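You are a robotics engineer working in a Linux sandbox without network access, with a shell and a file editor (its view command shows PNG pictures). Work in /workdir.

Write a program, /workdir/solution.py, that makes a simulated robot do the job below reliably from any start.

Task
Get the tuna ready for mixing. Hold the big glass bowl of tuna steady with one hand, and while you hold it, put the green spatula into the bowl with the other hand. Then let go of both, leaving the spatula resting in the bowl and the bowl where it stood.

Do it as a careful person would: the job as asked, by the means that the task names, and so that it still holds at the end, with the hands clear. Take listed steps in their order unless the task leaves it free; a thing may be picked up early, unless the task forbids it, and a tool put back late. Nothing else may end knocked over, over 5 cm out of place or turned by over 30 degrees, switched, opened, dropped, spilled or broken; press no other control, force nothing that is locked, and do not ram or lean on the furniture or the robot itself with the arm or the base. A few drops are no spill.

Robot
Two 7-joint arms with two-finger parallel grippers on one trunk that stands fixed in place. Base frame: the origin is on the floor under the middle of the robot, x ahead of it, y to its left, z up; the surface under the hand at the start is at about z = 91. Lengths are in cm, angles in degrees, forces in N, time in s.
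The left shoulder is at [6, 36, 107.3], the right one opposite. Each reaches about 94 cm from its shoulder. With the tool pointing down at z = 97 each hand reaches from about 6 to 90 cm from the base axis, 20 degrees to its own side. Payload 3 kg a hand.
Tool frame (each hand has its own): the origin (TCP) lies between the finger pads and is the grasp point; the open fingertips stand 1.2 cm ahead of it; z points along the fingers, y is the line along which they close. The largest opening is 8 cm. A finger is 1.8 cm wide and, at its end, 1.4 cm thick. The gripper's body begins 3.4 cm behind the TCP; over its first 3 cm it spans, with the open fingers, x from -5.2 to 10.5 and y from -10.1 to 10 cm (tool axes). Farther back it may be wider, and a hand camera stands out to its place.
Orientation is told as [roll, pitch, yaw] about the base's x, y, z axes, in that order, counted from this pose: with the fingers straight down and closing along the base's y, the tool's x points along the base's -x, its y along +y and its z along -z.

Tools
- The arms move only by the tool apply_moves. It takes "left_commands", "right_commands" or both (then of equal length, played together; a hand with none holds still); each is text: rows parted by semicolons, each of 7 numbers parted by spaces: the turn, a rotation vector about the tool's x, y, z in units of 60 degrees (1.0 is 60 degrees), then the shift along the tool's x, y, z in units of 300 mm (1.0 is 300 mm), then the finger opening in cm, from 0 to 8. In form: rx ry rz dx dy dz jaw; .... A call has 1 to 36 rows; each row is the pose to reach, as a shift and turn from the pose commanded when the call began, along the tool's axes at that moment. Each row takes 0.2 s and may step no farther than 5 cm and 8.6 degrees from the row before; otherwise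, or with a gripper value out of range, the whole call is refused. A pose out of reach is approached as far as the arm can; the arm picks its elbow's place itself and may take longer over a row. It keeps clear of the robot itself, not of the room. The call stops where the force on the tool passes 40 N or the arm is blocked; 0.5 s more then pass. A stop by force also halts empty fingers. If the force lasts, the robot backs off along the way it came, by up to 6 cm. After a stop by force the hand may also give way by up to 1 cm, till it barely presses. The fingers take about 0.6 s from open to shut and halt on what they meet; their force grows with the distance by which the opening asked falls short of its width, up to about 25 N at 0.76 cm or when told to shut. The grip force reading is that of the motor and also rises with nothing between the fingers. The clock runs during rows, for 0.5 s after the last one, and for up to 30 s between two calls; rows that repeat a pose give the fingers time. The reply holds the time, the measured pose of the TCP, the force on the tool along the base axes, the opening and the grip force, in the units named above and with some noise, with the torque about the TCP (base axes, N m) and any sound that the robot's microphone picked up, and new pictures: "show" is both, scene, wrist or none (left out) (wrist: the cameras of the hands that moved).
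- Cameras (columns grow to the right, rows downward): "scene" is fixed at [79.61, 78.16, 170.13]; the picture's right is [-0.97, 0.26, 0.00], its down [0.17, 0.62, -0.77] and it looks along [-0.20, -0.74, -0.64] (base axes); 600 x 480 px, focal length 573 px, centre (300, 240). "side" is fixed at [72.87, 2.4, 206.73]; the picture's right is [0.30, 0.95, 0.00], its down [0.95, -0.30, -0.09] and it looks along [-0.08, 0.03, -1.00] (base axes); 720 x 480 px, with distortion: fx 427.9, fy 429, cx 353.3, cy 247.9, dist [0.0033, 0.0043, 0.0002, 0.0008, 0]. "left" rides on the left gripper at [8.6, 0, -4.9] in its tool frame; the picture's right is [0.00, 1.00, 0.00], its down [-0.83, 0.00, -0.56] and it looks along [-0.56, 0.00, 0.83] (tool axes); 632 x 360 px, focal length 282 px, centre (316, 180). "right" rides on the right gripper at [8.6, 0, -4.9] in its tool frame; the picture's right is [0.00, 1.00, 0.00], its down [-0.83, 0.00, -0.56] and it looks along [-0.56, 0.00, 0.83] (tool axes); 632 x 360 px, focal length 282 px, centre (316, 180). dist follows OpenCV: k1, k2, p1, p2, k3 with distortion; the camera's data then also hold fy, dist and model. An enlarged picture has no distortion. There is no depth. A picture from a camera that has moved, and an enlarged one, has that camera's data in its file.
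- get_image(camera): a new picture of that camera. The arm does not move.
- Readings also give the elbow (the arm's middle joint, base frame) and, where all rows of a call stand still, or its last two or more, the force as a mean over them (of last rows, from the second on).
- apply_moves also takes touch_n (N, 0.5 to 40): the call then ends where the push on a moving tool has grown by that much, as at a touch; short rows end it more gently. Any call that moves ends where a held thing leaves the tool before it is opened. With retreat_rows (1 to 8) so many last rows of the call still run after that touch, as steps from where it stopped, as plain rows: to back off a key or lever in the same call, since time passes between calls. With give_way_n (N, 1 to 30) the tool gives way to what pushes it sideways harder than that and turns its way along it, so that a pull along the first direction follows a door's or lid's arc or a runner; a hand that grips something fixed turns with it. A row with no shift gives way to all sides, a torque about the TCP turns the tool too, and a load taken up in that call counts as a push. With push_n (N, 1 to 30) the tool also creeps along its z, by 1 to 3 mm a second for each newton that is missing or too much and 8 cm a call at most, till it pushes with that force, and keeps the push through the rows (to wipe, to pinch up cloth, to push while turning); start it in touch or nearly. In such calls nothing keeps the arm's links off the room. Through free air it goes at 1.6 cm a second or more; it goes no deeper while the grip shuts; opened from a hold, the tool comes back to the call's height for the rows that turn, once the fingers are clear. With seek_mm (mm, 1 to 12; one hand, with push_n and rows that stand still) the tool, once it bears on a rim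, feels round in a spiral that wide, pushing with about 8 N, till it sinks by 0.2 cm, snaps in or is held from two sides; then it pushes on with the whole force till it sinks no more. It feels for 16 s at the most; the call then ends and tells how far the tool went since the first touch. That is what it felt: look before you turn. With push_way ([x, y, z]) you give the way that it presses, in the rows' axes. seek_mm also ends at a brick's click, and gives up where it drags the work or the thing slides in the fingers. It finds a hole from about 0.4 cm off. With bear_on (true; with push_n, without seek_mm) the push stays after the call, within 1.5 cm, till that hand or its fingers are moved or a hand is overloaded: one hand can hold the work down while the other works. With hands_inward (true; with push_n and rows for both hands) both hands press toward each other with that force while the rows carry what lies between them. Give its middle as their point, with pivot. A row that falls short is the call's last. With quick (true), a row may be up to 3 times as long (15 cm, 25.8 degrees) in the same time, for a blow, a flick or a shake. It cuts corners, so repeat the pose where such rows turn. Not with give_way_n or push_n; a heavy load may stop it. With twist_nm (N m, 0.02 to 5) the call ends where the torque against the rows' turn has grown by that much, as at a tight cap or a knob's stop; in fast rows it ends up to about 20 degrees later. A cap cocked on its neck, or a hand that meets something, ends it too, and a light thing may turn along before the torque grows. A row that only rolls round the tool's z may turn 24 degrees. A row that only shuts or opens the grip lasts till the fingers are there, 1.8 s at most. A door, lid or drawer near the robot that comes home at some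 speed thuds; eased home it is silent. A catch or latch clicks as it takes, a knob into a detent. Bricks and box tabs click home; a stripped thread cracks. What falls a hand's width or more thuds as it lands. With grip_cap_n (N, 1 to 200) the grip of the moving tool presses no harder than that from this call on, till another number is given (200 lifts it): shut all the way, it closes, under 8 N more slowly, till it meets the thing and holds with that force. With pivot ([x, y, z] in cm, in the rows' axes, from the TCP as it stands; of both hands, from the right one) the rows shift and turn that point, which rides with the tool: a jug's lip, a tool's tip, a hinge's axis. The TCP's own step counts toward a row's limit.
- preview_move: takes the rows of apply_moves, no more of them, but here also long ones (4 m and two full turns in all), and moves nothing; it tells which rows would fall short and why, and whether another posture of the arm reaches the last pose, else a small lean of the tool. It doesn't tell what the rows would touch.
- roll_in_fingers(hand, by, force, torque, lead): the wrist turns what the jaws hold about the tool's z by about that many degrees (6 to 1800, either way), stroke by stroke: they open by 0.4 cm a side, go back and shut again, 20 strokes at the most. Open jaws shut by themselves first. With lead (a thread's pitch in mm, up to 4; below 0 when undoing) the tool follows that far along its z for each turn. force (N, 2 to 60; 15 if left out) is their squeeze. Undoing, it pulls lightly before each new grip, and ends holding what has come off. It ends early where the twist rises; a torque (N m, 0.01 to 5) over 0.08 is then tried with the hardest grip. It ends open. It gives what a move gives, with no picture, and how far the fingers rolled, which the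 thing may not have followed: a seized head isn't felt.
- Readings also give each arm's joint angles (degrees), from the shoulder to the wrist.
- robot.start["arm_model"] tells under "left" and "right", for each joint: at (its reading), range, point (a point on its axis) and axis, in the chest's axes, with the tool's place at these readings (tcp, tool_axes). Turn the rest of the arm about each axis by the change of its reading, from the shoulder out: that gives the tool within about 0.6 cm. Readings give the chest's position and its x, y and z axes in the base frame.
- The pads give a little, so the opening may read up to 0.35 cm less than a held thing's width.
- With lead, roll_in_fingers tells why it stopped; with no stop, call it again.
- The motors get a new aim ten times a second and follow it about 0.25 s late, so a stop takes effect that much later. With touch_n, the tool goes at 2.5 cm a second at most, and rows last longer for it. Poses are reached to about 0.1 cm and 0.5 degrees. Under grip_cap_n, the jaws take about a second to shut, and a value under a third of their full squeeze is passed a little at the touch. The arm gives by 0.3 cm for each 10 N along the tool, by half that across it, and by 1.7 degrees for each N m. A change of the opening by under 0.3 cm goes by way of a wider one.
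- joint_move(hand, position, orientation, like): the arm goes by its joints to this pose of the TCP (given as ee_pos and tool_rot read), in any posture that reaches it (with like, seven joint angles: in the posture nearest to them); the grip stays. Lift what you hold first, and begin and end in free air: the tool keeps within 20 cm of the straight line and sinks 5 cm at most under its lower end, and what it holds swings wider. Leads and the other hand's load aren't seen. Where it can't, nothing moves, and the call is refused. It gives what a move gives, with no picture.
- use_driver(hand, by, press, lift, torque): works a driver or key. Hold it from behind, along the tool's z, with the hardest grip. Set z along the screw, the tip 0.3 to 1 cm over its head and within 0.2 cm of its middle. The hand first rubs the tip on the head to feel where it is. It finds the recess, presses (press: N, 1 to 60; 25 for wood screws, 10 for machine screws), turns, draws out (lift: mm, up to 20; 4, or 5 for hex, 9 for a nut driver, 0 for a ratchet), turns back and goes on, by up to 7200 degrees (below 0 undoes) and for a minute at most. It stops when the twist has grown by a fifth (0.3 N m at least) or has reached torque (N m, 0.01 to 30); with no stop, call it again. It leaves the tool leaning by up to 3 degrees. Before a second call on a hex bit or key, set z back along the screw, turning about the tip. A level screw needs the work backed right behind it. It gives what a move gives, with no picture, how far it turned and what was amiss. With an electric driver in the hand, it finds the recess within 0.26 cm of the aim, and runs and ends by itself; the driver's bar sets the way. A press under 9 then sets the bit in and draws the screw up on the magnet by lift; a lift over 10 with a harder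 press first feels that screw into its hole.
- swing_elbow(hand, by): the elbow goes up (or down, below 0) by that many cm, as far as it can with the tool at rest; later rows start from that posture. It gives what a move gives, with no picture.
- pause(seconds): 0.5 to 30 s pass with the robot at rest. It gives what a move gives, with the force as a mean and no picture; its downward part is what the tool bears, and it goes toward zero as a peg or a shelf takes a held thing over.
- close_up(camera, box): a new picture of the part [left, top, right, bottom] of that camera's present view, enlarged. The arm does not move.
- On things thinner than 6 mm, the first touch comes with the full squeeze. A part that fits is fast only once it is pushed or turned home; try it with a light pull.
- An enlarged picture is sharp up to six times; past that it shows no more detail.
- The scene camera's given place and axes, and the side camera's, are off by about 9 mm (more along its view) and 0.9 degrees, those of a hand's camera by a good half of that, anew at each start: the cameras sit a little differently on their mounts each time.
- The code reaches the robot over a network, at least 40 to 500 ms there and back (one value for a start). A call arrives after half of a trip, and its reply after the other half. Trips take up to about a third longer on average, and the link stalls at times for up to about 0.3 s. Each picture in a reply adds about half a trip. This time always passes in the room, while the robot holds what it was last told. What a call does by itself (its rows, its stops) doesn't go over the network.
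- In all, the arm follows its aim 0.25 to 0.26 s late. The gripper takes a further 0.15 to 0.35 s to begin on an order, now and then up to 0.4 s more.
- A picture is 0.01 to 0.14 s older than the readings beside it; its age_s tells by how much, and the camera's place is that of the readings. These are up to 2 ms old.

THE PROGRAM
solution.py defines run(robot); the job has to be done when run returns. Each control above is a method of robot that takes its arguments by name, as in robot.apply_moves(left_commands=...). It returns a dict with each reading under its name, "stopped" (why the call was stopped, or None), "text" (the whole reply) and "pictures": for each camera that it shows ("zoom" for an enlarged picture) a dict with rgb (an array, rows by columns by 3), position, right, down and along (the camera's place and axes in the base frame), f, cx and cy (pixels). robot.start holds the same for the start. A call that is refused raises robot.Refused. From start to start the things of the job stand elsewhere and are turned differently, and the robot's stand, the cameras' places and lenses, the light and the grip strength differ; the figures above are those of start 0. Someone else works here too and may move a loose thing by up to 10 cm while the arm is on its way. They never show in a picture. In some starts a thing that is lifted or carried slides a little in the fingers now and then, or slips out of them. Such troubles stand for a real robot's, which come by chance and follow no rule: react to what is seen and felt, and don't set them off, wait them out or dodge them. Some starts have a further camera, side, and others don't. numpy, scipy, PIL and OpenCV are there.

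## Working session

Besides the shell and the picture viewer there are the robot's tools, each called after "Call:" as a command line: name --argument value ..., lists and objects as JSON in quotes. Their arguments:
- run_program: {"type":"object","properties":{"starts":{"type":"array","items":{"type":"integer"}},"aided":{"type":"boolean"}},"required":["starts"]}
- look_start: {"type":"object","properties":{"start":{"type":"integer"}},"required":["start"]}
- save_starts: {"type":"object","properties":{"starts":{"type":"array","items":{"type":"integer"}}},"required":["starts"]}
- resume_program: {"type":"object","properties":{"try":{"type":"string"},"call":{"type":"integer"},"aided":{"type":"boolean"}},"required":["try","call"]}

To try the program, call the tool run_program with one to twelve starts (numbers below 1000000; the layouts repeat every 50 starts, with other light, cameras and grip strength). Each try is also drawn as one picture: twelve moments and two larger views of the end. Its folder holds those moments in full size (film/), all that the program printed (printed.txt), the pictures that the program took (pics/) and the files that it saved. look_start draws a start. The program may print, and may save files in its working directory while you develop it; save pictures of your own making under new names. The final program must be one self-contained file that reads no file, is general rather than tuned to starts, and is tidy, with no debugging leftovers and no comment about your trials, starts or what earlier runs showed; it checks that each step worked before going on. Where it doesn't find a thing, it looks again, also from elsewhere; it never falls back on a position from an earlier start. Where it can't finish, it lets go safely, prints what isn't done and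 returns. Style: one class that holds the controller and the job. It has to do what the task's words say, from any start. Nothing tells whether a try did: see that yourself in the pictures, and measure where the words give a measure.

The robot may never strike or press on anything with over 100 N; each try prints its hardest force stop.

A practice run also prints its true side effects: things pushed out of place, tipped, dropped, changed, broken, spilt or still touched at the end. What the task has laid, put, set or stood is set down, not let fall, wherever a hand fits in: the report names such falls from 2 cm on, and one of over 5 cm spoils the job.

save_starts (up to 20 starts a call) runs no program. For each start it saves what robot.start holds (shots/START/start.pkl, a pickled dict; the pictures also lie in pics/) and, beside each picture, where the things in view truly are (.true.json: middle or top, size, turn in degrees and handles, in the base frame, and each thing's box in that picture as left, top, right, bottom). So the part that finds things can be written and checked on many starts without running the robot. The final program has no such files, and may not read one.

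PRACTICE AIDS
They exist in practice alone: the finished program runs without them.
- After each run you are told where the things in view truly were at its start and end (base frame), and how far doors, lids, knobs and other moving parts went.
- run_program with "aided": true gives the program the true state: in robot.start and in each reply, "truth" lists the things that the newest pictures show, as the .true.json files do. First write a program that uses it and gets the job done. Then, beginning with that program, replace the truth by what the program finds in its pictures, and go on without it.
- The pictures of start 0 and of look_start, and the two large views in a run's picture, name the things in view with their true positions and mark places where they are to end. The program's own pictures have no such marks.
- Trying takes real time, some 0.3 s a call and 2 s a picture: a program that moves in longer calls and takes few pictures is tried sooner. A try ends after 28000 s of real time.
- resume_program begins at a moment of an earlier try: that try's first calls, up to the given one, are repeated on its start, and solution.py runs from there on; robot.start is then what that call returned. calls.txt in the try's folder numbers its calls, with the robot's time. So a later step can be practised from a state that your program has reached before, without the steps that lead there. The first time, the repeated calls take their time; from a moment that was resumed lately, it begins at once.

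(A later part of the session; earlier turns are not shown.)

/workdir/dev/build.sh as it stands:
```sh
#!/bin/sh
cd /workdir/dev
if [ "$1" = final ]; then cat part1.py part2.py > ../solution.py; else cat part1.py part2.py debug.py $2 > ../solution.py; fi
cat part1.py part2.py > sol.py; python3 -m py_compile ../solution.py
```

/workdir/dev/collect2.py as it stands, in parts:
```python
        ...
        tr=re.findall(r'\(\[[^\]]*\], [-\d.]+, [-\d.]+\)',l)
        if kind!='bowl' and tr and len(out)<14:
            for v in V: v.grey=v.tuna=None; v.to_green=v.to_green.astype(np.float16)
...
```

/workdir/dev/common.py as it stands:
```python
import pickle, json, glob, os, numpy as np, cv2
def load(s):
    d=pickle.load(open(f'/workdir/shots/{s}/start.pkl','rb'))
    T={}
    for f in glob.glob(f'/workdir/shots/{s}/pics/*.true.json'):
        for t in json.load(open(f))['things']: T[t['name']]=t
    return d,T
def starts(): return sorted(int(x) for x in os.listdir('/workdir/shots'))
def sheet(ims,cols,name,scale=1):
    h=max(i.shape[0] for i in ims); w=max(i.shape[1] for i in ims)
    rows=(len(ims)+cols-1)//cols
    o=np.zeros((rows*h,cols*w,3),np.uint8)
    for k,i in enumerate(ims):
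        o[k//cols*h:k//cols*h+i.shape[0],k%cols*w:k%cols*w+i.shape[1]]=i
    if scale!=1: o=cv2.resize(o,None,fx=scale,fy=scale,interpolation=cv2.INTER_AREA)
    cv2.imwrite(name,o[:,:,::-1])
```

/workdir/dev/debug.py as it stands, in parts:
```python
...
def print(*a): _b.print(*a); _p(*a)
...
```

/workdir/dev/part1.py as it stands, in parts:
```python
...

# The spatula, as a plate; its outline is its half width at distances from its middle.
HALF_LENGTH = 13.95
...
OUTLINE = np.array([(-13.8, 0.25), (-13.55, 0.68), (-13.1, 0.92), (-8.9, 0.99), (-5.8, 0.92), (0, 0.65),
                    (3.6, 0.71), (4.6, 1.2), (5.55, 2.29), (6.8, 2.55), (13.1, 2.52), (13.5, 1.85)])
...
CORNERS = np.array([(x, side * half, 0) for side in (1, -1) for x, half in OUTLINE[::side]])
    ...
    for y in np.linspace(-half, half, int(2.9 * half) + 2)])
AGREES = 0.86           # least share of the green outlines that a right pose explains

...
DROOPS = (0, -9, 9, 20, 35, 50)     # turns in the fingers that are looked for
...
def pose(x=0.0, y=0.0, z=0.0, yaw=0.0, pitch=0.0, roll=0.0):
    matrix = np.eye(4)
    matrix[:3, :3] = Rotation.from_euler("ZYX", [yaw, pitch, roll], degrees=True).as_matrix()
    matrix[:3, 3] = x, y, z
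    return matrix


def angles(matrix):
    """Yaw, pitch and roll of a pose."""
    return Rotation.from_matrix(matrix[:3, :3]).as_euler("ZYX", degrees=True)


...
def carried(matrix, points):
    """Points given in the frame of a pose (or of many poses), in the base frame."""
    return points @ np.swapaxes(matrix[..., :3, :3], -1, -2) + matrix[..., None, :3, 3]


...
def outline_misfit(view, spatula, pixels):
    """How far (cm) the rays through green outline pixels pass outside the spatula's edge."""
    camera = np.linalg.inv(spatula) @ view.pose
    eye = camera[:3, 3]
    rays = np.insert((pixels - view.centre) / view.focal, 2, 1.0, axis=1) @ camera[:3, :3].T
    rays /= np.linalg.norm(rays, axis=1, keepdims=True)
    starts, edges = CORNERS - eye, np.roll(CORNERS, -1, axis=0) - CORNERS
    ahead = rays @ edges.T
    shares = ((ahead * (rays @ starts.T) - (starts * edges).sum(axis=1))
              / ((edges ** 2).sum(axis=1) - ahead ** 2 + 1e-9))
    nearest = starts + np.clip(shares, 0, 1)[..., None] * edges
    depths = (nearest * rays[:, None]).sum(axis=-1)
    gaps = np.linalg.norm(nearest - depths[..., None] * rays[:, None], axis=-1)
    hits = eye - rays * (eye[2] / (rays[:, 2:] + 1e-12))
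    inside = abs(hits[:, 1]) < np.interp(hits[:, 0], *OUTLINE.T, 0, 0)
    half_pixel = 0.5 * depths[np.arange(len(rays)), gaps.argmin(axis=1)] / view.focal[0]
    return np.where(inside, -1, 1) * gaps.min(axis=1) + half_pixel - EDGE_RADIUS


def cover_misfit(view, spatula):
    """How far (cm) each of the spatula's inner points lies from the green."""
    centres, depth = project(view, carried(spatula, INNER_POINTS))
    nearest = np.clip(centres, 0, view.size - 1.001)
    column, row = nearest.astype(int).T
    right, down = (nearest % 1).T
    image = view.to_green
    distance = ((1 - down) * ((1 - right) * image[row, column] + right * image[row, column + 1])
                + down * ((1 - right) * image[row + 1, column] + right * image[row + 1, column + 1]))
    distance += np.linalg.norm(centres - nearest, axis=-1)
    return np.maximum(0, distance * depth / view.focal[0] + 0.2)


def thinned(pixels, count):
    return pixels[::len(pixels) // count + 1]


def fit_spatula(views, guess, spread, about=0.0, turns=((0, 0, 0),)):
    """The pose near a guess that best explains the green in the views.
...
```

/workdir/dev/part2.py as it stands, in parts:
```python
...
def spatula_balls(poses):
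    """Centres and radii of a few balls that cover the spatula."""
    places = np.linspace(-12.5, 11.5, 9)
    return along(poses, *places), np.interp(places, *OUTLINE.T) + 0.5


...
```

View /workdir/view/a.png

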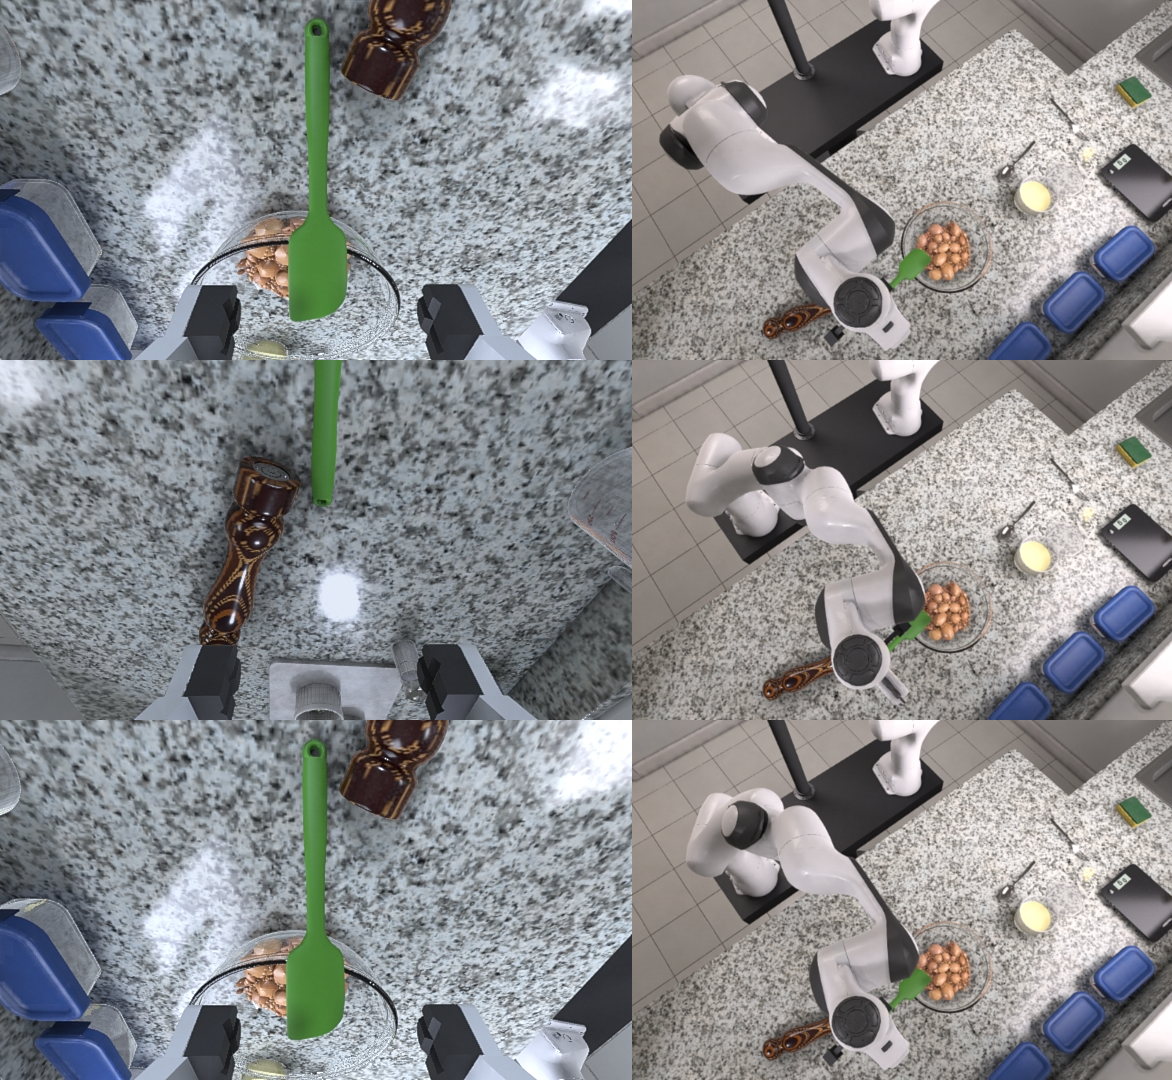

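```bash
cd /workdir/dev; cat t_picks.py; python3 t_picks.py 000 | head -60; cd ..; for s in 104 100 115; do echo == $s; grep -E "option|jaws 0|grip|call|Looking|survey|INJECT" runs/024_start$s/log.txt | cut -c1-190; done; ls runs | tr '\n' ' '
```

```text
import re,glob,numpy as np,sys
rows=[]
for f in sorted(glob.glob('/workdir/runs/*/log.txt')):
    run=f.split('/')[-2]
    if run<(sys.argv[1] if sys.argv[1:] else '0'): continue
    L=open(f).read().split('\n'); name=None
    for i,l in enumerate(L):
        if ' option ' in l: name=l.split('option ')[1].rsplit(' ',1)[0]
        m=re.match(r'\[\d+ \d+s\] jaws 0 (\w+) \[([^\]]*)\] w ([\d.]+) ([\d.]+) F \[([^\]]*)\]',l)
        if m and float(m[3])>1.5:
            p=[float(x) for x in m[2].split()]
            if p[2]>93.5: continue
            t=np.radians(abs(p[4])); tip=p[2]-91-1.2*np.cos(t)-.9*np.sin(t)
            n=0; out='held'
            for k in L[i+1:]:
                if 'INJECT d' in k or 'before jaws' in k or 'lay aside' in k: break
                if '] grip' in k and not (run.startswith('011') and 0): n+=1
                if 'slipped' in k:
                    # a grip line is also logged when the check itself raises
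                    out='SLIP after %d checks'%n; break
            rows.append((tip,run,name,float(m[3]),float(m[4]),out))
for r in sorted(rows):
    if r[5]!='held' or len(sys.argv)>2: print('%.2f'%r[0],*r[1:])
tips=np.array([r[0] for r in rows]); sl=np.array([r[5]!='held' for r in rows]); F=np.array([r[4] for r in rows])
for lo,hi in((-1,.03),(.03,.08),(.08,.13),(.13,.18),(.18,1)):
    k=(tips>=lo)&(tips<hi); print('tip',lo,hi,k.sum(),sl[k].sum())
for lo,hi in((0,24),(24,30),(30,38),(38,60)):
    k=(F>=lo)&(F<hi); print('force',lo,hi,k.sum(),sl[k].sum())
0.03 015_start53 ('left', 23, (20, 0)) 2.18 26.8 SLIP after 2 checks
0.04 013_start5 ('right', 23, (20, 0)) 2.17 20.5 SLIP after 1 checks
0.06 022_start19 ('left', 20.3, (20, 0)) 1.99 29.6 SLIP after 2 checks
0.07 017_start56 ('left', 23, (10, 0)) 2.19 23.4 SLIP after 1 checks
0.07 024_start112 ('right', 20.3, (20, 0)) 1.96 44.8 SLIP after 2 checks
0.08 024_start104 ('left', 20.3, (10, 0)) 1.98 36.9 SLIP after 1 checks
0.08 015_start53 ('left', 23, (0, 0)) 2.13 27.3 SLIP after 1 checks
0.08 022_start19 ('right', 20.3, (20, 0)) 1.98 29.7 SLIP after 1 checks
0.12 008_start7 ('right', 23, (5, 180)) 2.16 35.7 SLIP after 0 checks
0.12 022_start7 ('right', 20.3, (20, 180)) 1.95 36.0 SLIP after 0 checks
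0.12 024_start104 ('left', 20.3, (20, 0)) 1.97 36.7 SLIP after 2 checks
0.12 008_start7 ('right', 23, (5, 180)) 2.17 35.9 SLIP after 1 checks
0.13 017_start56 ('left', 23, (10, 0)) 2.16 23.3 SLIP after 0 checks
0.13 017_start56 ('left', 23, (10, 0)) 2.17 22.8 SLIP after 0 checks
0.13 013_start5 ('right', 23, (20, 0)) 2.2 21.0 SLIP after 1 checks
0.16 017_start56 ('left', 23, (10, 0)) 2.18 23.7 SLIP after 0 checks
0.18 024_start100 ('right', 20.3, (20, 0)) 1.99 21.6 SLIP after 2 checks
0.23 017_start56 ('left', 23, (20, 0)) 2.17 22.8 SLIP after 0 checks
tip -1 0.03 13 0
tip 0.03 0.08 42 5
tip 0.08 0.13 36 7
tip 0.13 0.18 38 5
tip 0.18 1 20 1
force 0 24 33 8
force 24 30 27 4
force 30 38 61 5
force 38 60 28 1
== 104
[0 0s] survey bowl [63.69 -8.25] ([63.7, -8.1, 96.3], 85.0, 0) spat [  42.87   24.96   91.55 -166.5     0.      0.  ] ([43.0, 25.4, 91.5], -166.0, 0)
[1 0s] option ('left', 20.3, (20, 0)) 0.2
[16 31s] jaws 0 left [  49.16   26.89   92.56 -166.2   -20.1     0.  ] w 1.97 36.7 F [-0.5, -0.9, 3.2] M [-0.03, -0.02, 0.02] [29.5, 4.8, -20.4, 133.9, 10.7, 60.7, -164.1]
[18 32s] grip [ -6.23  -0.01   1.05  -0.02 -20.93   0.33] spat [  43.09   25.39   93.35 -166.3     0.83   -0.31] ([43.0, 25.4, 93.4], -166.0, 0) agreed 1.00
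[20 35s] grip [ -6.21   0.01   1.06   0.01 -20.89   0.63] spat [  43.14   25.49  103.94 -166.43    0.79   -0.59] ([43.1, 25.5, 104.0], -166.0, 0) agreed 1.00
   call 22 t 38.7 ['heard: thud', 'stopped in row 10 (left hand): the held thing left the tool; the commanded pose is now the measured one']
Looking again: the spatula has slipped out of the fingers
[30 47s] survey bowl [63.63 -8.12] ([63.7, -8.1, 96.3], 85.0, 0) spat [  48.78   24.19   91.55 -144.84    0.      0.  ] ([49.0, 24.2, 91.5], -145.0, 0)
[31 47s] option ('left', 20.3, (10, 0)) 0.8
[44 74s] jaws 0 left [  54.13   27.79   92.42 -144.6   -10.1    -0.2 ] w 1.98 36.9 F [1.0, -0.3, 0.0] M [0.0, -0.01, -0.01] [29.1, 6.6, -21.3, 133.1, 12.2, 49.0, -145.5]
[46 75s] grip [ -6.24   0.02   0.94  -0.2  -10.76  -0.11] spat [  49.12   24.26   93.4  -144.52    0.66   -0.09] ([49.1, 24.2, 93.5], -144.0, 1) agreed 1.00
   call 47 t 77.2 ['stopped in row 8 (left hand): the held thing left the tool; the commanded pose is now the measured one']
Looking again: the spatula has slipped out of the fingers
[55 87s] survey bowl [63.63 -8.12] ([63.7, -8.1, 96.3], 85.0, 0) spat [  48.88   24.73   91.55 -141.65    0.      0.  ] ([49.1, 24.7, 91.5], -141.0, 0)
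[56 87s] option ('left', 20.3, (0, 0)) 1.5
[69 114s] jaws 0 left [  54.08   28.69   92.3  -141.4     0.3     0.5 ] w 2.01 37.8 F [-0.1, 0.9, 0.6] M [0.0, -0.01, -0.02] [25.6, 3.0, -16.9, 139.9, 1.7, 36.8, -134.0]
[71 115s] grip [-6.37  0.03  0.83  0.09 -0.    0.49] spat [  49.08   24.74   93.43 -141.49    0.3     0.01] ([49.1, 24.7, 93.5], -141.0, 1) agreed 1.00
[73 118s] grip [-6.35  0.01  0.87  0.12  0.17  0.49] spat [  49.12   24.73  103.89 -141.52    0.13    0.01] ([49.1, 24.7, 103.9], -141.0, 1) agreed 1.00
[89 141s] jaws 0 right [ 65.79 -19.91 101.02  10.3    0.    14.4 ] w 0.55 19.0 F [0.1, -3.0, 0.1] M [0.24, 0.24, 0.05] [20.8, 15.7, -9.9, 107.7, 20.1, 58.3, -10.0]
INJECT give_up
[99 153s] grip [-6.38  0.05  0.84  0.15 -0.72  0.46] spat [ 58.87  18.35 114.1  -80.76  21.12  -0.12] ([58.9, 18.4, 114.1], -80.0, 21) agreed 1.00
== 100
INJECT noside
[0 0s] survey bowl [86.   -8.25] ([85.8, -8.1, 96.3], -58.0, 0) spat [50.62 21.49 91.55 62.44  0.    0.  ] ([50.7, 21.4, 91.5], 63.0, 0)
[1 0s] option ('right', 20.3, (20, 0)) 1.8
[13 20s] jaws 0 right [ 47.73  15.79  92.47  62.7  -19.7    0.  ] w 1.99 21.6 F [-1.1, 0.6, 2.4] M [0.0, 0.02, 0.06] [29.1, 25.4, 21.8, 115.8, -11.0, 21.6, -5.7]
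[15 21s] grip [ -6.31   0.13   0.84   0.15 -20.52  -0.06] spat [50.7  21.3  93.38 62.47  0.92  0.05] ([50.7, 21.4, 93.4], 63.0, 1) agreed 1.00
[17 24s] grip [ -6.27   0.02   0.65  -0.21 -22.72  -0.37] spat [ 50.67  21.28 103.98  63.05   3.12   0.36] ([50.7, 21.4, 103.3], 63.0, 6) agreed 1.00
[31 45s] jaws 0 left [  76.54   -0.45  101.05 -129.6     0.2    14.4 ] w 0.56 21.8 F [0.0, 1.1, -0.5] M [-0.12, -0.07, 0.32] [29.3, 41.6, -3.7, 70.2, 6.7, 54.4, -106.0]
INJECT droop
[31 45s] before jaws 0 {'force': 4, 'rows': 8} right [ 69.92 -35.8  116.8   59.9   -3.1   -0.5 ] w 1.99 21.4 F [-0.1, 0.1, -0.9] M [-0.05, 0.02, 0.01]
   call 32 t 46.1 ['stopped in row 5 (right hand): the held thing left the tool; the commanded pose is now the measured one']
[33 46s] before jaws 0 {'rows': 4} right [ 69.94 -35.79 116.8   59.9   -3.    -0.6 ] w 1.29 0.1 F [-0.6, 0.9, 0.2] M [-0.02, -0.01, -0.01]
Looking again: the spatula has slipped out of the fingers
[39 53s] survey bowl [85.75 -8.19] ([85.8, -8.1, 96.3], -59.0, 0) spat [ 57.78 -47.86  91.55  43.17   0.     0.  ] ([57.7, -47.9, 91.5], 43.0, 0)
[44 65s] option ('right', 20.3, (20, 0)) 3.8
[55 80s] jaws 0 right [ 53.23 -52.2   92.61  43.2  -19.9    0.1 ] w 1.99 21.6 F [-0.6, -0.8, 0.0] M [0.01, -0.03, -0.01] [-7.6, 3.1, -13.7, 140.8, 36.2, 32.7, -94.6]
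[57 81s] grip [ -6.13   0.05   1.04  -0.89 -20.85   0.31] spat [ 57.6  -47.89  93.48  44.02   1.06  -0.18] ([57.7, -47.8, 93.5], 44.0, 1) agreed 1.00
[59 83s] grip [ -6.14   0.07   1.1   -1.13 -20.93   0.16] spat [ 57.64 -48.19 103.7   44.14   0.83  -0.22] ([57.7, -48.1, 103.8], 44.0, 0) agreed 1.00
   call 61 t 86.6 ['stopped in row 12 (right hand): the held thing left the tool; the commanded pose is now the measured one']
Looking again: the spatula has slipped out of the fingers
[66 92s] survey bowl [85.87 -8.25] ([85.8, -8.1, 96.3], -59.0, 0) spat [ 57.65 -53.6   91.55  96.52   0.     0.  ] ([57.6, -53.7, 91.5], 96.0, 180)
[67 92s] option ('right', 20.3, (10, 0)) 3.9
[78 109s] jaws 0 right [ 58.55 -59.95  92.42  96.    -9.9    0.4 ] w 2.02 21.5 F [0.5, 0.5, 0.0] M [-0.03, -0.04, -0.01] [-6.4, 19.7, -21.1, 115.5, 18.9, 53.4, -135.0]
[80 110s] grip [ -6.36   0.15   0.96  -0.87 -12.84   0.39] spat [ 57.89 -53.65  93.13  96.87   3.04   0.05] ([57.7, -53.6, 93.2], 97.0, 177) agreed 1.00
[82 112s] grip [ -6.35   0.17   0.91  -0.96 -12.7    0.34] spat [ 57.98 -53.65 103.56  96.97   2.9    0.11] ([57.8, -53.6, 103.6], 97.0, 177) agreed 1.00
[95 131s] jaws 0 left [  76.62   -0.54  100.96 -129.7    -0.5    14.2 ] w 0.56 21.9 F [0.6, 2.3, -0.1] M [-0.27, -0.03, 0.39] [29.0, 42.1, -3.4, 69.2, 7.3, 55.2, -106.4]
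[98 131s] grip [ -6.41   0.07   0.89  -0.89 -15.6    0.52] spat [ 68.67 -28.68 113.19  50.15  18.7   -0.04] ([68.6, -28.7, 113.1], 50.0, 161) agreed 1.00
[104 143s] grip [ -6.45   0.04   0.93  -1.07 -15.94   1.06] spat [ 81.25 -13.38 103.19  50.3   16.35  -0.47] ([81.2, -13.4, 103.1], 50.0, 164) agreed 1.00
[105 145s] before jaws 0 {'force': 3, 'rows': 10} right [ 77.7  -18.02 104.6   48.9    0.3    0.8 ] w 1.99 21.6 F [-0.1, -0.1, 0.2] M [-0.04, 0.04, 0.03]
[126 178s] survey bowl [85.87 -8.31] ([85.8, -8.2, 96.3], -59.0, 0) spat [ 81.34 -13.51  99.88  48.23  24.91   4.33] ([81.3, -13.6, 100.0], 48.0, 154)
== 115
[0 0s] survey bowl [86.    2.31] ([86.5, 2.3, 96.3], -29.0, 0) spat [  50.98   12.13   91.55 -166.08    0.      0.  ] ([51.5, 12.2, 91.5], -166.0, 0)
[1 0s] option ('left', 20.3, (20, 0)) 1.7
[16 25s] jaws 0 left [  57.81   13.84   92.44 -166.    -20.2     0.  ] w 2.0 25.8 F [-0.3, 0.3, -0.4] M [0.02, 0.02, 0.0] [17.5, 21.9, 2.5, 109.1, 11.1, 66.3, -152.1]
[18 26s] grip [ -6.38   0.01   0.87  -0.52 -21.13  -0.32] spat [  51.64   12.23   93.41 -165.37    1.03    0.31] ([51.5, 12.2, 93.4], -165.0, 1) agreed 1.00
[20 28s] grip [ -6.36   0.03   0.89  -0.24 -21.22  -0.56] spat [  51.69   12.41  104.05 -165.56    1.11    0.53] ([51.6, 12.3, 104.1], -165.0, 1) agreed 1.00
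[36 49s] jaws 0 right [ 80.8   -8.05 101.   150.4    0.2  -14.3 ] w 0.57 25.7 F [-2.8, -2.7, 0.6] M [0.21, -0.14, 0.19] [27.5, 46.2, -14.6, 62.4, 22.4, 63.0, -140.7]
INJECT droop
[36 49s] before jaws 0 {'force': 4, 'rows': 8} left [ 65.23  27.02 115.84 -50.3   -5.    -0.7 ] w 1.99 25.9 F [-0.1, 0.1, 0.3] M [0.06, 0.05, 0.0]
   call 37 t 50.6 ['stopped in row 5 (left hand): the held thing left the tool; the commanded pose is now the measured one']
[38 51s] before jaws 0 {'rows': 4} left [ 65.23  26.99 115.86 -50.3   -4.9   -0.6 ] w 1.5 0.0 F [0.6, -0.6, 0.3] M [0.01, 0.0, 0.02]
Looking again: the spatula has slipped out of the fingers
[45 58s] survey bowl [86.75  2.44] ([86.6, 2.5, 96.3], -29.0, 0) spat [ 51.96  40.87  91.55 -29.33   0.     0.  ] ([51.8, 41.0, 91.5], -29.0, 0)
[50 69s] option ('left', 20.3, (20, 0)) 4.1
[63 84s] jaws 0 left [ 46.31  43.94  92.51 -29.3  -19.9    0.1 ] w 2.0 25.9 F [1.1, 0.1, 0.3] M [-0.04, -0.02, 0.04] [18.6, -13.8, -31.7, 162.1, 22.5, 16.0, -63.4]
[65 85s] grip [ -6.25   0.06   1.05  -0.99 -20.39   0.13] spat [ 51.78  40.93  93.44 -28.32   0.6   -0.02] ([51.8, 40.9, 93.5], -29.0, 1) agreed 1.00
[67 88s] grip [ -6.27   0.03   1.03  -0.89 -20.53   0.07] spat [ 51.9   40.91 103.67 -28.4    0.73   0.04] ([51.9, 40.9, 103.8], -29.0, 1) agreed 1.00
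[83 108s] jaws 0 right [ 78.94  -6.62 100.92 140.7    0.4  -14.4 ] w 0.48 25.7 F [-2.3, 0.7, 0.3] M [-0.09, -0.16, 0.39] [29.6, 41.3, -13.0, 71.2, 18.5, 56.6, -128.7]
[87 108s] grip [ -6.27   0.04   0.94  -1.04 -20.79  -0.01] spat [ 69.46  22.96 113.71 -49.62  15.79   0.3 ] ([69.5, 22.9, 113.7], -50.0, 16) agreed 0.99
[94 120s] grip [ -6.25  -0.01   0.98  -1.62 -20.79   0.74] spat [ 82.24   7.81 103.09 -49.51  16.01  -0.93] ([82.2, 7.7, 103.1], -50.0, 16) agreed 1.00
[95 122s] before jaws 0 {'force': 3, 'rows': 10} left [ 78.69  12.17 104.54 -51.3   -4.7    0.5 ] w 2.0 25.9 F [0.0, -0.1, -1.0] M [0.04, 0.02, -0.01]
[112 148s] survey bowl [86.88  2.5 ] ([86.7, 2.5, 96.3], -30.0, 0) spat [ 82.27   8.04 100.11 -51.55  26.15 171.22] ([82.1, 8.1, 100.0], -51.0, 26)
002_start0 003_start0 004_start0 007_start0 007_start1 007_start2 007_start3 008_start1 008_start11 008_start3 008_start7 009_start5 009_start9 010_start11 010_start19 010_start57 010_start8 011_start0 011_start10 011_start11 011_start12 011_start2 011_start4 011_start5 011_start6 011_start7 011_start9 012_start6 013_start0 013_start10 013_start11 013_start2 013_start4 013_start5 013_start7 013_start9 014_start12 014_start13 014_start14 014_start15 014_start16 014_start17 014_start18 014_start7 015_start50 015_start51 015_start52 015_start53 016_start59 016_start62 016_start63 016_start68 017_start54 017_start55 017_start56 017_start58 017_start60 017_start64 018_start6 019_start9 020_start9 021_start8 022_start1 022_start11 022_start14 022_start16 022_start17 022_start19 022_start5 022_start53 022_start56 022_start6 022_start7 023_start55 024_start100 024_start102 024_start103 024_start104 024_start109 024_start110 024_start112 024_start113 024_start115 024_start118 
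```

```bash
cd /workdir/dev; cp part1.py old/part1_e.py; cp part2.py old/part2_e.py; ./build.sh dev; ls cases | tr '\n' ' '; sed -i "s/len(out)<14/len(out)<22/" collect2.py; time python3 collect2.py; du -sh cases
```

```text
008_start1.pkl 008_start11.pkl 008_start3.pkl 008_start7.pkl 010_start11.pkl 010_start19.pkl 010_start57.pkl 010_start8.pkl 011_start0.pkl 011_start10.pkl 011_start11.pkl 011_start12.pkl 011_start2.pkl 011_start4.pkl 011_start5.pkl 011_start6.pkl 011_start7.pkl 011_start9.pkl 012_start6.pkl 013_start0.pkl 013_start10.pkl 013_start11.pkl 013_start2.pkl 013_start4.pkl 013_start5.pkl 013_start7.pkl 013_start9.pkl 014_start12.pkl 014_start13.pkl 014_start14.pkl 014_start15.pkl 014_start16.pkl 014_start17.pkl 014_start18.pkl 014_start7.pkl 017_start55.pkl 021_start8 8
022_start1 8
022_start11 8
022_start14 8
022_start16 8
022_start17 8
022_start19 19
022_start5 8
022_start53 8
022_start56 8
022_start6 8
022_start7 12
023_start55 8
024_start100 19
024_start102 14
024_start103 13
024_start104 17
024_start109 11
024_start110 22
024_start112 19
024_start113 12
024_start115 14
024_start118 14
706M	cases
real	2m44.221s
user	4m14.561s
sys	0m1.787s
```

```bash
cd /workdir/dev; cat > fit_shape3.py <<'E'
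from common import *
from part1 import *
import pickle
from scipy.optimize import least_squares
from scipy.sparse import lil_matrix
np.set_printoptions(precision=2,suppress=True,linewidth=200)
def misfit3(view,spatula,pixels,O):
    C=np.array([(x,s*h,0) for s in (1,-1) for x,h,_ in O[::s]]); R=np.r_[O[:,2],O[::-1,2]]
    camera=np.linalg.inv(spatula)@view.pose; eye=camera[:3,3]
    rays=np.insert((pixels-view.centre)/view.focal,2,1.0,axis=1)@camera[:3,:3].T
    rays/=np.linalg.norm(rays,axis=1,keepdims=True)
    starts,edges=C-eye,np.roll(C,-1,axis=0)-C
    ahead=rays@edges.T
    sh=np.clip((ahead*(rays@starts.T)-(starts*edges).sum(axis=1))/((edges**2).sum(axis=1)-ahead**2+1e-9),0,1)
    nearest=starts+sh[...,None]*edges
    depths=(nearest*rays[:,None]).sum(axis=-1)
    gaps=np.linalg.norm(nearest-depths[...,None]*rays[:,None],axis=-1)
    rad=R+sh*(np.roll(R,-1)-R)-0.5*depths/view.focal[0]
    hits=eye-rays*(eye[2]/(rays[:,2:]+1e-12))
    inside=abs(hits[:,1])<np.interp(hits[:,0],O[:,0],O[:,1],0,0)
    return np.where(inside,-(gaps+rad).min(axis=1),(gaps-rad).min(axis=1))
if __name__=='__main__':
    if not os.path.exists('shape3.pkl'):
        D=[]
        for f in sorted(glob.glob('cases/02*.pkl'))+sorted(glob.glob('cases/014*.pkl')):
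            seen=set()
            for c in pickle.load(open(f,'rb')):
                if c['kind'] not in('grip','spat') or c['truth'][2]>90 or not c['name']: continue
                hand=c['name'].split("'")[1]
                cen,yaw,tilt=c['truth']
                if c['kind']=='spat' and tilt>0: continue
                for v in c['views']:
                    if v.camera!=hand or not v.outlines: continue
                    px=np.vstack(v.outlines)
                    T=min((pose(*cen[:2],cen[2]+.05*(tilt==0),yaw,s*tilt) for s in (1,-1)),key=lambda T: np.minimum(abs(outline_misfit(v,T,thinned(px,100))),1).mean())
                    px=px[outline_misfit(v,T,px)<1.5]
                    d=np.linalg.norm(carried(T,CORNERS)-v.pose[:3,3],axis=1).min()
                    key=(c['kind'],c['name'],int(d/4))
                    if key in seen or len(px)<60 or d>16: continue
                    seen.add(key); D.append((c['run'],c['n'],c['kind'],c['name'],SimpleNamespace(pose=v.pose,centre=v.centre,focal=v.focal),T,thinned(px,90),d))
        pickle.dump(D,open('shape3.pkl','wb'))
    D=pickle.load(open('shape3.pkl','rb')); print(len(D))
    O0=np.array([(-13.45,.15,.5),(-13.2,.42,.5),(-12.8,.57,.5),(-8.9,.64,.5),(-5.8,.57,.5),(0,.35,.45),(3.6,.45,.4),(4.6,1.0,.35),(5.55,2.24,.2),(6.8,2.55,.15),(13.1,2.52,.15),(13.5,1.85,.15)])
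    n=O0.size
    def res(p,raw=False):
        O=O0+p[:n].reshape(-1,3); Q=p[n:].reshape(-1,6); e=[]
        for q,(run,k,kind,name,v,T,px,d) in zip(Q,D):
            e.append(misfit3(v,T@pose(-6)@pose(*q)@pose(6),px,O)/(.025+.003*d))
        if raw: return e,O,Q
        e=np.concatenate(e); e=np.sign(e)*np.sqrt(np.log1p(e**2))
        return np.r_[e/2,(p[:n].reshape(-1,3)/[.15,.15,.15]).ravel(),(Q/[.12,.12,.12,.5,.5,1]).ravel()]
    m=len(res(np.zeros(n+6*len(D)))); S=lil_matrix((m,n+6*len(D)),dtype=int); r=0
    for i,d in enumerate(D):
        S[r:r+len(d[6]),:n]=1; S[r:r+len(d[6]),n+6*i:n+6*i+6]=1; r+=len(d[6])
    for j in range(n+6*len(D)): S[r+j,j]=1
    r=least_squares(res,np.zeros(n+6*len(D)),jac_sparsity=S,max_nfev=25,diff_step=None)
    e,O,Q=res(r.x,True); print(O.round(2).tolist()); print(Q.mean(0),Q.std(0))
    for x,q,d in list(zip(e,Q,D))[::3]: print(d[:4],'%.1f'%d[7],q,'%.2f'%np.median(abs(x)))
E
time python3 fit_shape3.py
```

```text
113
[[-13.34, 0.13, 0.57], [-13.2, 0.37, 0.58], [-13.0, 0.49, 0.59], [-8.98, 0.73, 0.39], [-5.78, 0.68, 0.38], [-0.17, 0.45, 0.35], [3.53, 0.51, 0.34], [4.6, 1.12, 0.3], [5.46, 2.33, 0.16], [6.78, 2.62, 0.05], [13.09, 2.8, -0.13], [13.33, 1.74, -0.03]]
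[-0.    0.02 -0.01 -0.12  0.05 -0.17] [0.07 0.1  0.08 0.3  0.31 0.19]
('021_start8', 11, 'spat', "('left', 20.3, (30, 180))") 14.3 [ 0.03  0.03  0.07 -0.02 -0.13  0.02] 0.28
('022_start1', 11, 'spat', "('left', 20.3, (30, 180))") 13.6 [-0.05 -0.04  0.03  0.35 -0.02 -0.04] 0.29
('022_start11', 11, 'spat', "('right', 20.3, (5, 180))") 11.0 [ 0.01  0.07  0.01  0.57 -0.07  0.01] 0.27
('022_start14', 12, 'spat', "('left', 20.3, (10, 0))") 9.3 [-0.07  0.01 -0.06 -0.31  0.24 -0.27] 0.24
('022_start16', 11, 'spat', "('left', 20.3, (30, 180))") 13.8 [ 0.02  0.06  0.04  0.44 -0.07 -0.02] 0.24
('022_start17', 12, 'spat', "('left', 20.3, (30, 180))") 14.1 [ 0.01  0.12  0.02 -0.31 -0.02 -0.  ] 0.23
('022_start19', 11, 'spat', "('right', 20.3, (20, 0))") 6.6 [ 0.05  0.25 -0.19 -0.16  0.47 -0.39] 0.37
('022_start19', 37, 'spat', "('left', 20.3, (20, 0))") 6.4 [-0.02  0.03 -0.02  0.02  0.17 -0.33] 0.46
('022_start5', 11, 'spat', "('right', 20.3, (20, 0))") 5.6 [-0.05  0.03  0.02 -0.33  0.24 -0.24] 0.54
('022_start53', 11, 'spat', "('left', 20.3, (10, 0))") 8.5 [-0.06  0.05  0.02 -0.84  0.01 -0.17] 1.18
('022_start56', 11, 'spat', "('left', 20.3, (20, 0))") 7.2 [-0.05 -0.   -0.07  0.06  0.05 -0.5 ] 0.42
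('022_start6', 11, 'spat', "('left', 20.3, (20, 0))") 6.5 [-0.01 -0.   -0.21 -0.03  0.17 -0.47] 0.65
('022_start7', 11, 'spat', "('right', 20.3, (20, 180))") 12.5 [ 0.07 -0.09  0.    0.26 -0.07 -0.01] 0.31
('023_start55', 11, 'spat', "('right', 20.3, (20, 0))") 7.3 [-0.12  0.14 -0.05 -0.02  0.19 -0.35] 0.42
('024_start100', 12, 'spat', "('right', 20.3, (20, 0))") 2.9 [ 0.06  0.01 -0.01 -0.46  0.27 -0.48] 0.37
('024_start102', 16, 'spat', "('right', 20.3, (20, 0))") 3.1 [-0.17  0.15  0.06 -0.2   0.38  0.23] 0.30
('024_start102', 88, 'grip', "('right', 20.3, (-15, 0))") 3.6 [-0.06  0.22 -0.06 -0.4  -0.11  0.03] 12.00
('024_start103', 17, 'grip', "('left', 20.3, (20, 0))") 3.2 [ 0.05  0.01  0.01 -0.21  0.    0.1 ] 0.44
('024_start104', 40, 'spat', "('left', 20.3, (10, 0))") 9.0 [-0.02  0.   -0.05  0.25  0.   -0.43] 0.33
('024_start104', 65, 'spat', "('left', 20.3, (0, 0))") 10.3 [-0.04  0.02 -0.04 -0.37 -0.08 -0.18] 0.27
('024_start109', 23, 'spat', "('right', 20.3, (20, 0))") 6.4 [-0.04 -0.2   0.07  0.37  0.22 -0.55] 0.49
('024_start110', 11, 'spat', "('right', 20.3, (20, 0))") 6.5 [ 0.01  0.16  0.03 -0.54  0.24 -0.15] 0.42
('024_start112', 9, 'spat', "('right', 20.3, (20, 0))") 7.2 [ 0.17 -0.03 -0.05 -0.11  0.16 -0.44] 0.40
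('024_start112', 34, 'spat', "('right', 20.3, (10, 0))") 8.7 [ 0.08 -0.15 -0.03 -0.47  0.24 -0.25] 0.35
('024_start112', 75, 'spat', "('left', 20.3, (20, 0))") 6.1 [ 0.01  0.11 -0.01 -0.3   0.2  -0.22] 0.35
('024_start113', 11, 'spat', "('right', 20.3, (20, 0))") 6.9 [-0.01  0.05  0.02  0.39  0.1  -0.42] 0.43
('024_start113', 34, 'grip', "('right', 20.3, (10, 0))") 4.2 [ 0.01 -0.   -0.01 -0.41 -0.06 -0.07] 0.34
('024_start115', 18, 'grip', "('left', 20.3, (20, 0))") 3.1 [-0.02  0.01 -0.   -0.56 -0.53 -0.17] 0.55
('024_start118', 17, 'grip', "('left', 20.3, (20, 0))") 2.8 [ 0.04 -0.   -0.07 -0.4  -0.59 -0.2 ] 0.42
('024_start118', 46, 'grip', "('left', 20.3, (10, 0))") 3.9 [ 0.04 -0.08 -0.03 -0.41 -0.14 -0.01] 0.57
('014_start12', 17, 'grip', "('right', 23, (20, 0))") 6.0 [-0.12 -0.17 -0.05  0.12 -0.37 -0.22] 0.36
('014_start13', 17, 'grip', "('right', 23, (20, 0))") 7.0 [ 0.06  0.22  0.2  -0.35  1.05 -0.28] 0.77
('014_start14', 18, 'grip', "('left', 23, (20, 0))") 6.5 [-0.03 -0.06 -0.07 -0.1  -0.46 -0.28] 0.62
('014_start15', 18, 'grip', "('left', 23, (20, 0))") 5.6 [-0.03 -0.02  0.03  0.19 -0.5  -0.05] 0.97
('014_start16', 17, 'grip', "('left', 23, (35, 180))") 10.6 [ 0.02 -0.01  0.05  0.28 -0.04 -0.01] 0.40
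('014_start17', 18, 'grip', "('left', 23, (35, 180))") 10.6 [ 0.01  0.04  0.03 -0.09 -0.01  0.01] 0.30
('014_start18', 17, 'grip', "('left', 23, (20, 0))") 5.7 [ 0.03 -0.04  0.01 -0.13 -0.66 -0.26] 0.40
('014_start7', 17, 'grip', "('left', 23, (5, 180))") 6.7 [ 0.05 -0.08  0.1  -0.48 -0.14 -0.01] 0.45
real	0m32.200s
user	0m36.096s
sys	0m0.216s
```

```bash
cd /workdir/dev; python3 - <<'E'
s=open('part1.py').read()
a=s.index("# The spatula, as a plate;"); b=s.index("AGREES =")
s=s[:a]+'''# The spatula, as a flat core with a rounded edge: at distances from its middle, the
# core's half width and the edge's radius.
HALF_LENGTH = 13.95
HALF_THICKNESS = 0.55
STATIONS, CORE, EDGE = np.array([
    (-13.35, 0.13, 0.57), (-13.2, 0.37, 0.58), (-13.0, 0.49, 0.59), (-9.0, 0.7, 0.42),
    (-5.8, 0.68, 0.38), (0.0, 0.45, 0.35), (3.55, 0.51, 0.34), (4.6, 1.1, 0.3),
    (5.5, 2.3, 0.16), (6.8, 2.55, 0.15), (13.1, 2.52, 0.15), (13.5, 1.85, 0.15)]).T
CORNERS = np.c_[np.r_[STATIONS, STATIONS[::-1]], np.r_[CORE, -CORE[::-1]], np.zeros(2 * len(CORE))]
CORNER_RADII = np.r_[EDGE, EDGE[::-1]]
INNER_POINTS = np.array([
    (x, y, 0.0)
    for x in np.linspace(-13.3, 13.2, 46)
    for half in [np.interp(x, STATIONS, CORE + EDGE) - 0.45]
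    for y in np.linspace(-half, half, int(2.9 * half) + 2)])
'''+s[b:]
a=s.index("    shares = ((ahead"); b=s.index("def cover_misfit")
s=s[:a]+'''    shares = np.clip((ahead * (rays @ starts.T) - (starts * edges).sum(axis=1))
                     / ((edges ** 2).sum(axis=1) - ahead ** 2 + 1e-9), 0, 1)
    nearest = starts + shares[..., None] * edges
    depths = (nearest * rays[:, None]).sum(axis=-1)
    gaps = np.linalg.norm(nearest - depths[..., None] * rays[:, None], axis=-1)
    half_pixel = 0.5 * depths / view.focal[0]
    radii = CORNER_RADII + shares * (np.roll(CORNER_RADII, -1) - CORNER_RADII) - half_pixel
    hits = eye - rays * (eye[2] / (rays[:, 2:] + 1e-12))
    inside = abs(hits[:, 1]) < np.interp(hits[:, 0], STATIONS, CORE, 0, 0)
    return np.where(inside, -(gaps + radii).min(axis=1), (gaps - radii).min(axis=1))


'''+s[b:]
open('part1.py','w').write(s)
s=open('part2.py').read()
s=s.replace("np.interp(places, *OUTLINE.T) + 0.5","np.interp(places, STATIONS, CORE + EDGE) + 0.35")
open('part2.py','w').write(s)
E
grep -n "OUTLINE\|EDGE_RADIUS" part1.py part2.py
cat > t_fit5.py <<'E'
from common import *
import sys,pickle,importlib
sys.path.insert(0,'old')
P=importlib.import_module(sys.argv[1]); globals().update({k:v for k,v in vars(P).items() if not k.startswith('_')})
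import part1
np.set_printoptions(precision=2,suppress=True,linewidth=200)
rng=np.random.default_rng(0); E={'hand':[],'all':[],'noside':[],'spat':[]}
for f in sorted(glob.glob('cases/02*.pkl')):
    for c in pickle.load(open(f,'rb')):
        if c['kind'] not in('grip','spat') or not c['name'] or c['truth'][2]>90: continue
        for v in c['views']: v.to_green=v.to_green.astype(np.float32)
        cen,yaw,tilt=c['truth']; hand=c['name'].split("'")[1]
        T=min((pose(*cen[:2],cen[2]+.05*(tilt==0),yaw,s*tilt) for s in (1,-1)),key=lambda T: sum(np.minimum(abs(part1.outline_misfit(v,T,thinned(np.vstack(v.outlines),100))),1).mean() for v in c['views'] if v.outlines))
        if c['kind']=='spat':
            if tilt: continue
            g=T@pose(rng.normal()*.2,rng.normal()*.3,0,rng.normal()*1); fit=fit_spatula(c['views'],g,(.5,2,0,8,0,0))
            d=np.linalg.inv(T@pose(-6.3))@fit.pose@pose(-6.3); E['spat'].append(np.r_[d[:3,3],angles(d),1-fit.agreed]); continue
        for kind in (['hand'] if len(c['views'])==1 else ['hand','noside']):
            V=[v for v in c['views'] if v.camera==hand or kind!='hand' and v.camera!='side']
            g=T@pose(-6.3)@pose(rng.normal()*.3,0,rng.normal()*.1,0,rng.choice([0,-5,-12]))@pose(6.3)
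            fit=fit_spatula(V,g,(1,.3,.3,2,15,2),-6.3,np.outer(DROOPS,(0,1,0)))
            d=np.linalg.inv(T@pose(-6.3))@fit.pose@pose(-6.3); e=np.r_[d[:3,3],angles(d),1-fit.agreed]; E[kind].append(e)
            if abs(e[4])>4 or fit.agreed<.8: print(c['run'],c['n'],c['name'],kind,c['truth'],e)
for k,e in E.items():
    if e: print(k,len(e),np.percentile(abs(np.array(e)),[50,90,100],axis=0).T.round(2).tolist())
E
export OMP_NUM_THREADS=1 OPENBLAS_NUM_THREADS=1; (python3 t_fit5.py part1_e > /tmp/a.txt 2>&1 &  python3 t_fit5.py part1 > /tmp/b.txt 2>&1; wait); cat /tmp/a.txt; echo; cat /tmp/b.txt
```

```text
022_start19 93 ('right', 20.3, (20, 0)) hand ([69.6, -18.4, 110.6], 41.0, 14) [-0.1   0.09  0.22  0.16 -4.84  0.3   0.  ]
022_start5 19 ('right', 20.3, (20, 0)) hand ([47.7, 3.5, 103.8], 67.0, 1) [-0.76  0.01 -0.03 -0.03  8.71 -0.07  0.  ]
022_start5 39 ('right', 20.3, (20, 0)) hand ([78.4, -27.9, 114.2], 91.0, 15) [-1.25 -0.01  0.1   0.02  6.63 -0.07  0.  ]
022_start5 46 ('right', 20.3, (20, 0)) hand ([78.7, -9.8, 102.2], 89.0, 19) [-1.14  0.    0.22  0.01  4.96 -0.07  0.  ]
022_start53 19 ('left', 20.3, (10, 0)) hand ([47.2, 34.6, 103.9], -42.0, 1) [-0.25 -0.01  0.08 -0.72  4.61 -0.11  0.  ]
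024_start102 69 ('right', 20.3, (-15, 0)) hand ([74.1, -20.4, 100.6], 119.0, 38) [-0.05 -0.04  0.23 -0.18 11.3   0.06  0.  ]
024_start102 69 ('right', 20.3, (-15, 0)) noside ([74.1, -20.4, 100.6], 119.0, 38) [-0.04 -0.03  0.18 -0.08 10.58 -0.02  0.05]
024_start102 71 ('right', 20.3, (-15, 0)) hand ([74.2, -20.5, 110.4], 119.0, 38) [-0.   -0.02  0.14 -0.29 12.35  0.01  0.  ]
024_start102 88 ('right', 20.3, (-15, 0)) hand ([56.7, -18.1, 110.8], 50.0, 28) [ -0.28   0.04  -0.34   1.26 -27.32  -0.13   0.  ]
024_start102 88 ('right', 20.3, (-15, 0)) noside ([56.7, -18.1, 110.8], 50.0, 28) [ -0.3    0.1   -0.07  -0.23 -13.93   0.1    0.2 ]
024_start102 94 ('right', 20.3, (-15, 0)) hand ([68.6, -3.6, 103.5], 49.0, 28) [-2.22 -0.07  0.08  0.3  25.8   0.02  0.  ]
024_start102 94 ('right', 20.3, (-15, 0)) noside ([68.6, -3.6, 103.5], 49.0, 28) [ -0.32  -0.01  -0.25  -0.62 -10.1   -0.01   0.09]
hand 109 [[0.1, 0.3, 2.22], [0.06, 0.14, 0.27], [0.07, 0.22, 0.34], [0.29, 0.54, 1.26], [0.82, 3.17, 27.32], [0.07, 0.36, 0.72], [0.0, 0.0, 0.02]]
noside 46 [[0.1, 0.32, 1.22], [0.07, 0.14, 0.22], [0.06, 0.18, 0.7], [0.22, 0.51, 0.75], [0.5, 2.29, 13.93], [0.33, 0.84, 3.14], [0.0, 0.04, 0.2]]
spat 102 [[0.08, 0.19, 0.33], [0.06, 0.17, 0.38], [0.0, 0.0, 0.0], [0.27, 0.67, 0.97], [0.0, 0.0, 0.0], [0.0, 0.0, 0.0], [0.0, 0.01, 0.06]]

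022_start5 39 ('right', 20.3, (20, 0)) hand ([78.4, -27.9, 114.2], 91.0, 15) [-1.6  -0.04  0.31 -0.18  8.69  0.1   0.  ]
022_start5 46 ('right', 20.3, (20, 0)) hand ([78.7, -9.8, 102.2], 89.0, 19) [-1.52  0.01  0.21 -0.02  8.66  0.11  0.  ]
022_start53 19 ('left', 20.3, (10, 0)) hand ([47.2, 34.6, 103.9], -42.0, 1) [-0.24 -0.02  0.08 -0.75  4.28 -0.07  0.  ]
024_start100 59 ('right', 20.3, (20, 0)) hand ([57.7, -48.1, 103.8], 44.0, 0) [ 0.11 -0.06  0.35 -0.09 -4.14 -0.06  0.  ]
024_start102 69 ('right', 20.3, (-15, 0)) hand ([74.1, -20.4, 100.6], 119.0, 38) [-0.08 -0.05  0.23 -0.25 11.13  0.07  0.  ]
024_start102 69 ('right', 20.3, (-15, 0)) noside ([74.1, -20.4, 100.6], 119.0, 38) [-0.07 -0.04  0.18 -0.16 10.41  0.01  0.05]
024_start102 71 ('right', 20.3, (-15, 0)) hand ([74.2, -20.5, 110.4], 119.0, 38) [-0.03 -0.02  0.16 -0.33 12.1   0.01  0.  ]
024_start102 88 ('right', 20.3, (-15, 0)) hand ([56.7, -18.1, 110.8], 50.0, 28) [ -0.34   0.02  -0.35   1.1  -28.66  -0.11   0.  ]
024_start102 88 ('right', 20.3, (-15, 0)) noside ([56.7, -18.1, 110.8], 50.0, 28) [ -0.35   0.1   -0.03  -0.36 -13.85   0.06   0.2 ]
024_start102 94 ('right', 20.3, (-15, 0)) hand ([68.6, -3.6, 103.5], 49.0, 28) [-0.62  0.1   0.09 -0.46 -5.39  0.01  0.  ]
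024_start102 94 ('right', 20.3, (-15, 0)) noside ([68.6, -3.6, 103.5], 49.0, 28) [-0.38 -0.02 -0.22 -0.76 -9.74  0.    0.09]
024_start103 17 ('left', 20.3, (20, 0)) hand ([47.1, 34.7, 93.5], -42.0, 0) [ 0.1   0.04  0.5   0.06 -4.7  -0.    0.  ]
hand 109 [[0.07, 0.24, 1.6], [0.06, 0.13, 0.26], [0.07, 0.22, 0.5], [0.29, 0.55, 1.1], [0.95, 3.14, 28.66], [0.05, 0.23, 0.7], [0.0, 0.0, 0.03]]
noside 46 [[0.07, 0.21, 0.41], [0.07, 0.14, 0.21], [0.05, 0.14, 0.22], [0.24, 0.49, 0.76], [0.44, 2.28, 13.85], [0.27, 0.82, 3.22], [0.0, 0.0, 0.2]]
spat 102 [[0.08, 0.17, 0.25], [0.06, 0.17, 0.41], [0.0, 0.0, 0.0], [0.28, 0.67, 0.89], [0.0, 0.0, 0.0], [0.0, 0.0, 0.0], [0.0, 0.01, 0.05]]
```

```bash
cd /workdir/dev; cat > t_show2.py <<'E'
from common import *
from part1 import *
import pickle,sys
np.set_printoptions(precision=2,suppress=True,linewidth=200)
ims=[]
for run,n in eval(sys.argv[1]):
    c=[c for c in pickle.load(open(f'cases/{run}.pkl','rb')) if c['n']==n][0]
    hand=c['name'].split("'")[1]; v=[v for v in c['views'] if v.camera==hand][0]; v.to_green=v.to_green.astype(np.float32)
    calls=[l.split() for l in open(f'/workdir/runs/{run}/calls.txt')]; gi=[int(x[0]) for x in calls if x[-1]=='get_image']
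    fs=[f for f in sorted(glob.glob(f'/workdir/runs/{run}/pics/*.png')) if not os.path.basename(f).startswith('000')]
    f=[f for k,f in zip(gi,fs) if k<=n and f.endswith(hand+'.png')][-1]
    im=cv2.imread(f)[:,:,::-1].copy(); cen,yaw,tilt=c['truth']; T=pose(*cen,yaw,tilt)
    fit=fit_spatula([v],T,(1,.3,.3,2,15,2),-6.3,np.outer(DROOPS,(0,1,0)))
    yy,xx=np.mgrid[0:360:1,150:480:1]; px=np.c_[xx.ravel(),yy.ravel()].astype(float)
    for M,col in((T,(255,0,0)),(fit.pose,(0,0,255))):
        m=(outline_misfit(v,M,px)<0).reshape(xx.shape).astype(np.uint8)
        for l in cv2.findContours(m,cv2.RETR_EXTERNAL,cv2.CHAIN_APPROX_NONE)[0]: im[l[:,0,1],l[:,0,0]+150]=col
    for l in v.outlines: im[l[:,1].astype(int),l[:,0].astype(int)]=(255,255,0)
    ims.append(cv2.resize(im[:,130:500],None,fx=1.2,fy=1.2))
sheet(ims,3,'/workdir/view/a.png')
E
python3 t_show2.py "[('022_start5',17),('022_start5',39),('022_start53',19),('024_start103',17),('024_start112',83),('024_start100',59)]"
```

```text
(no output)
```

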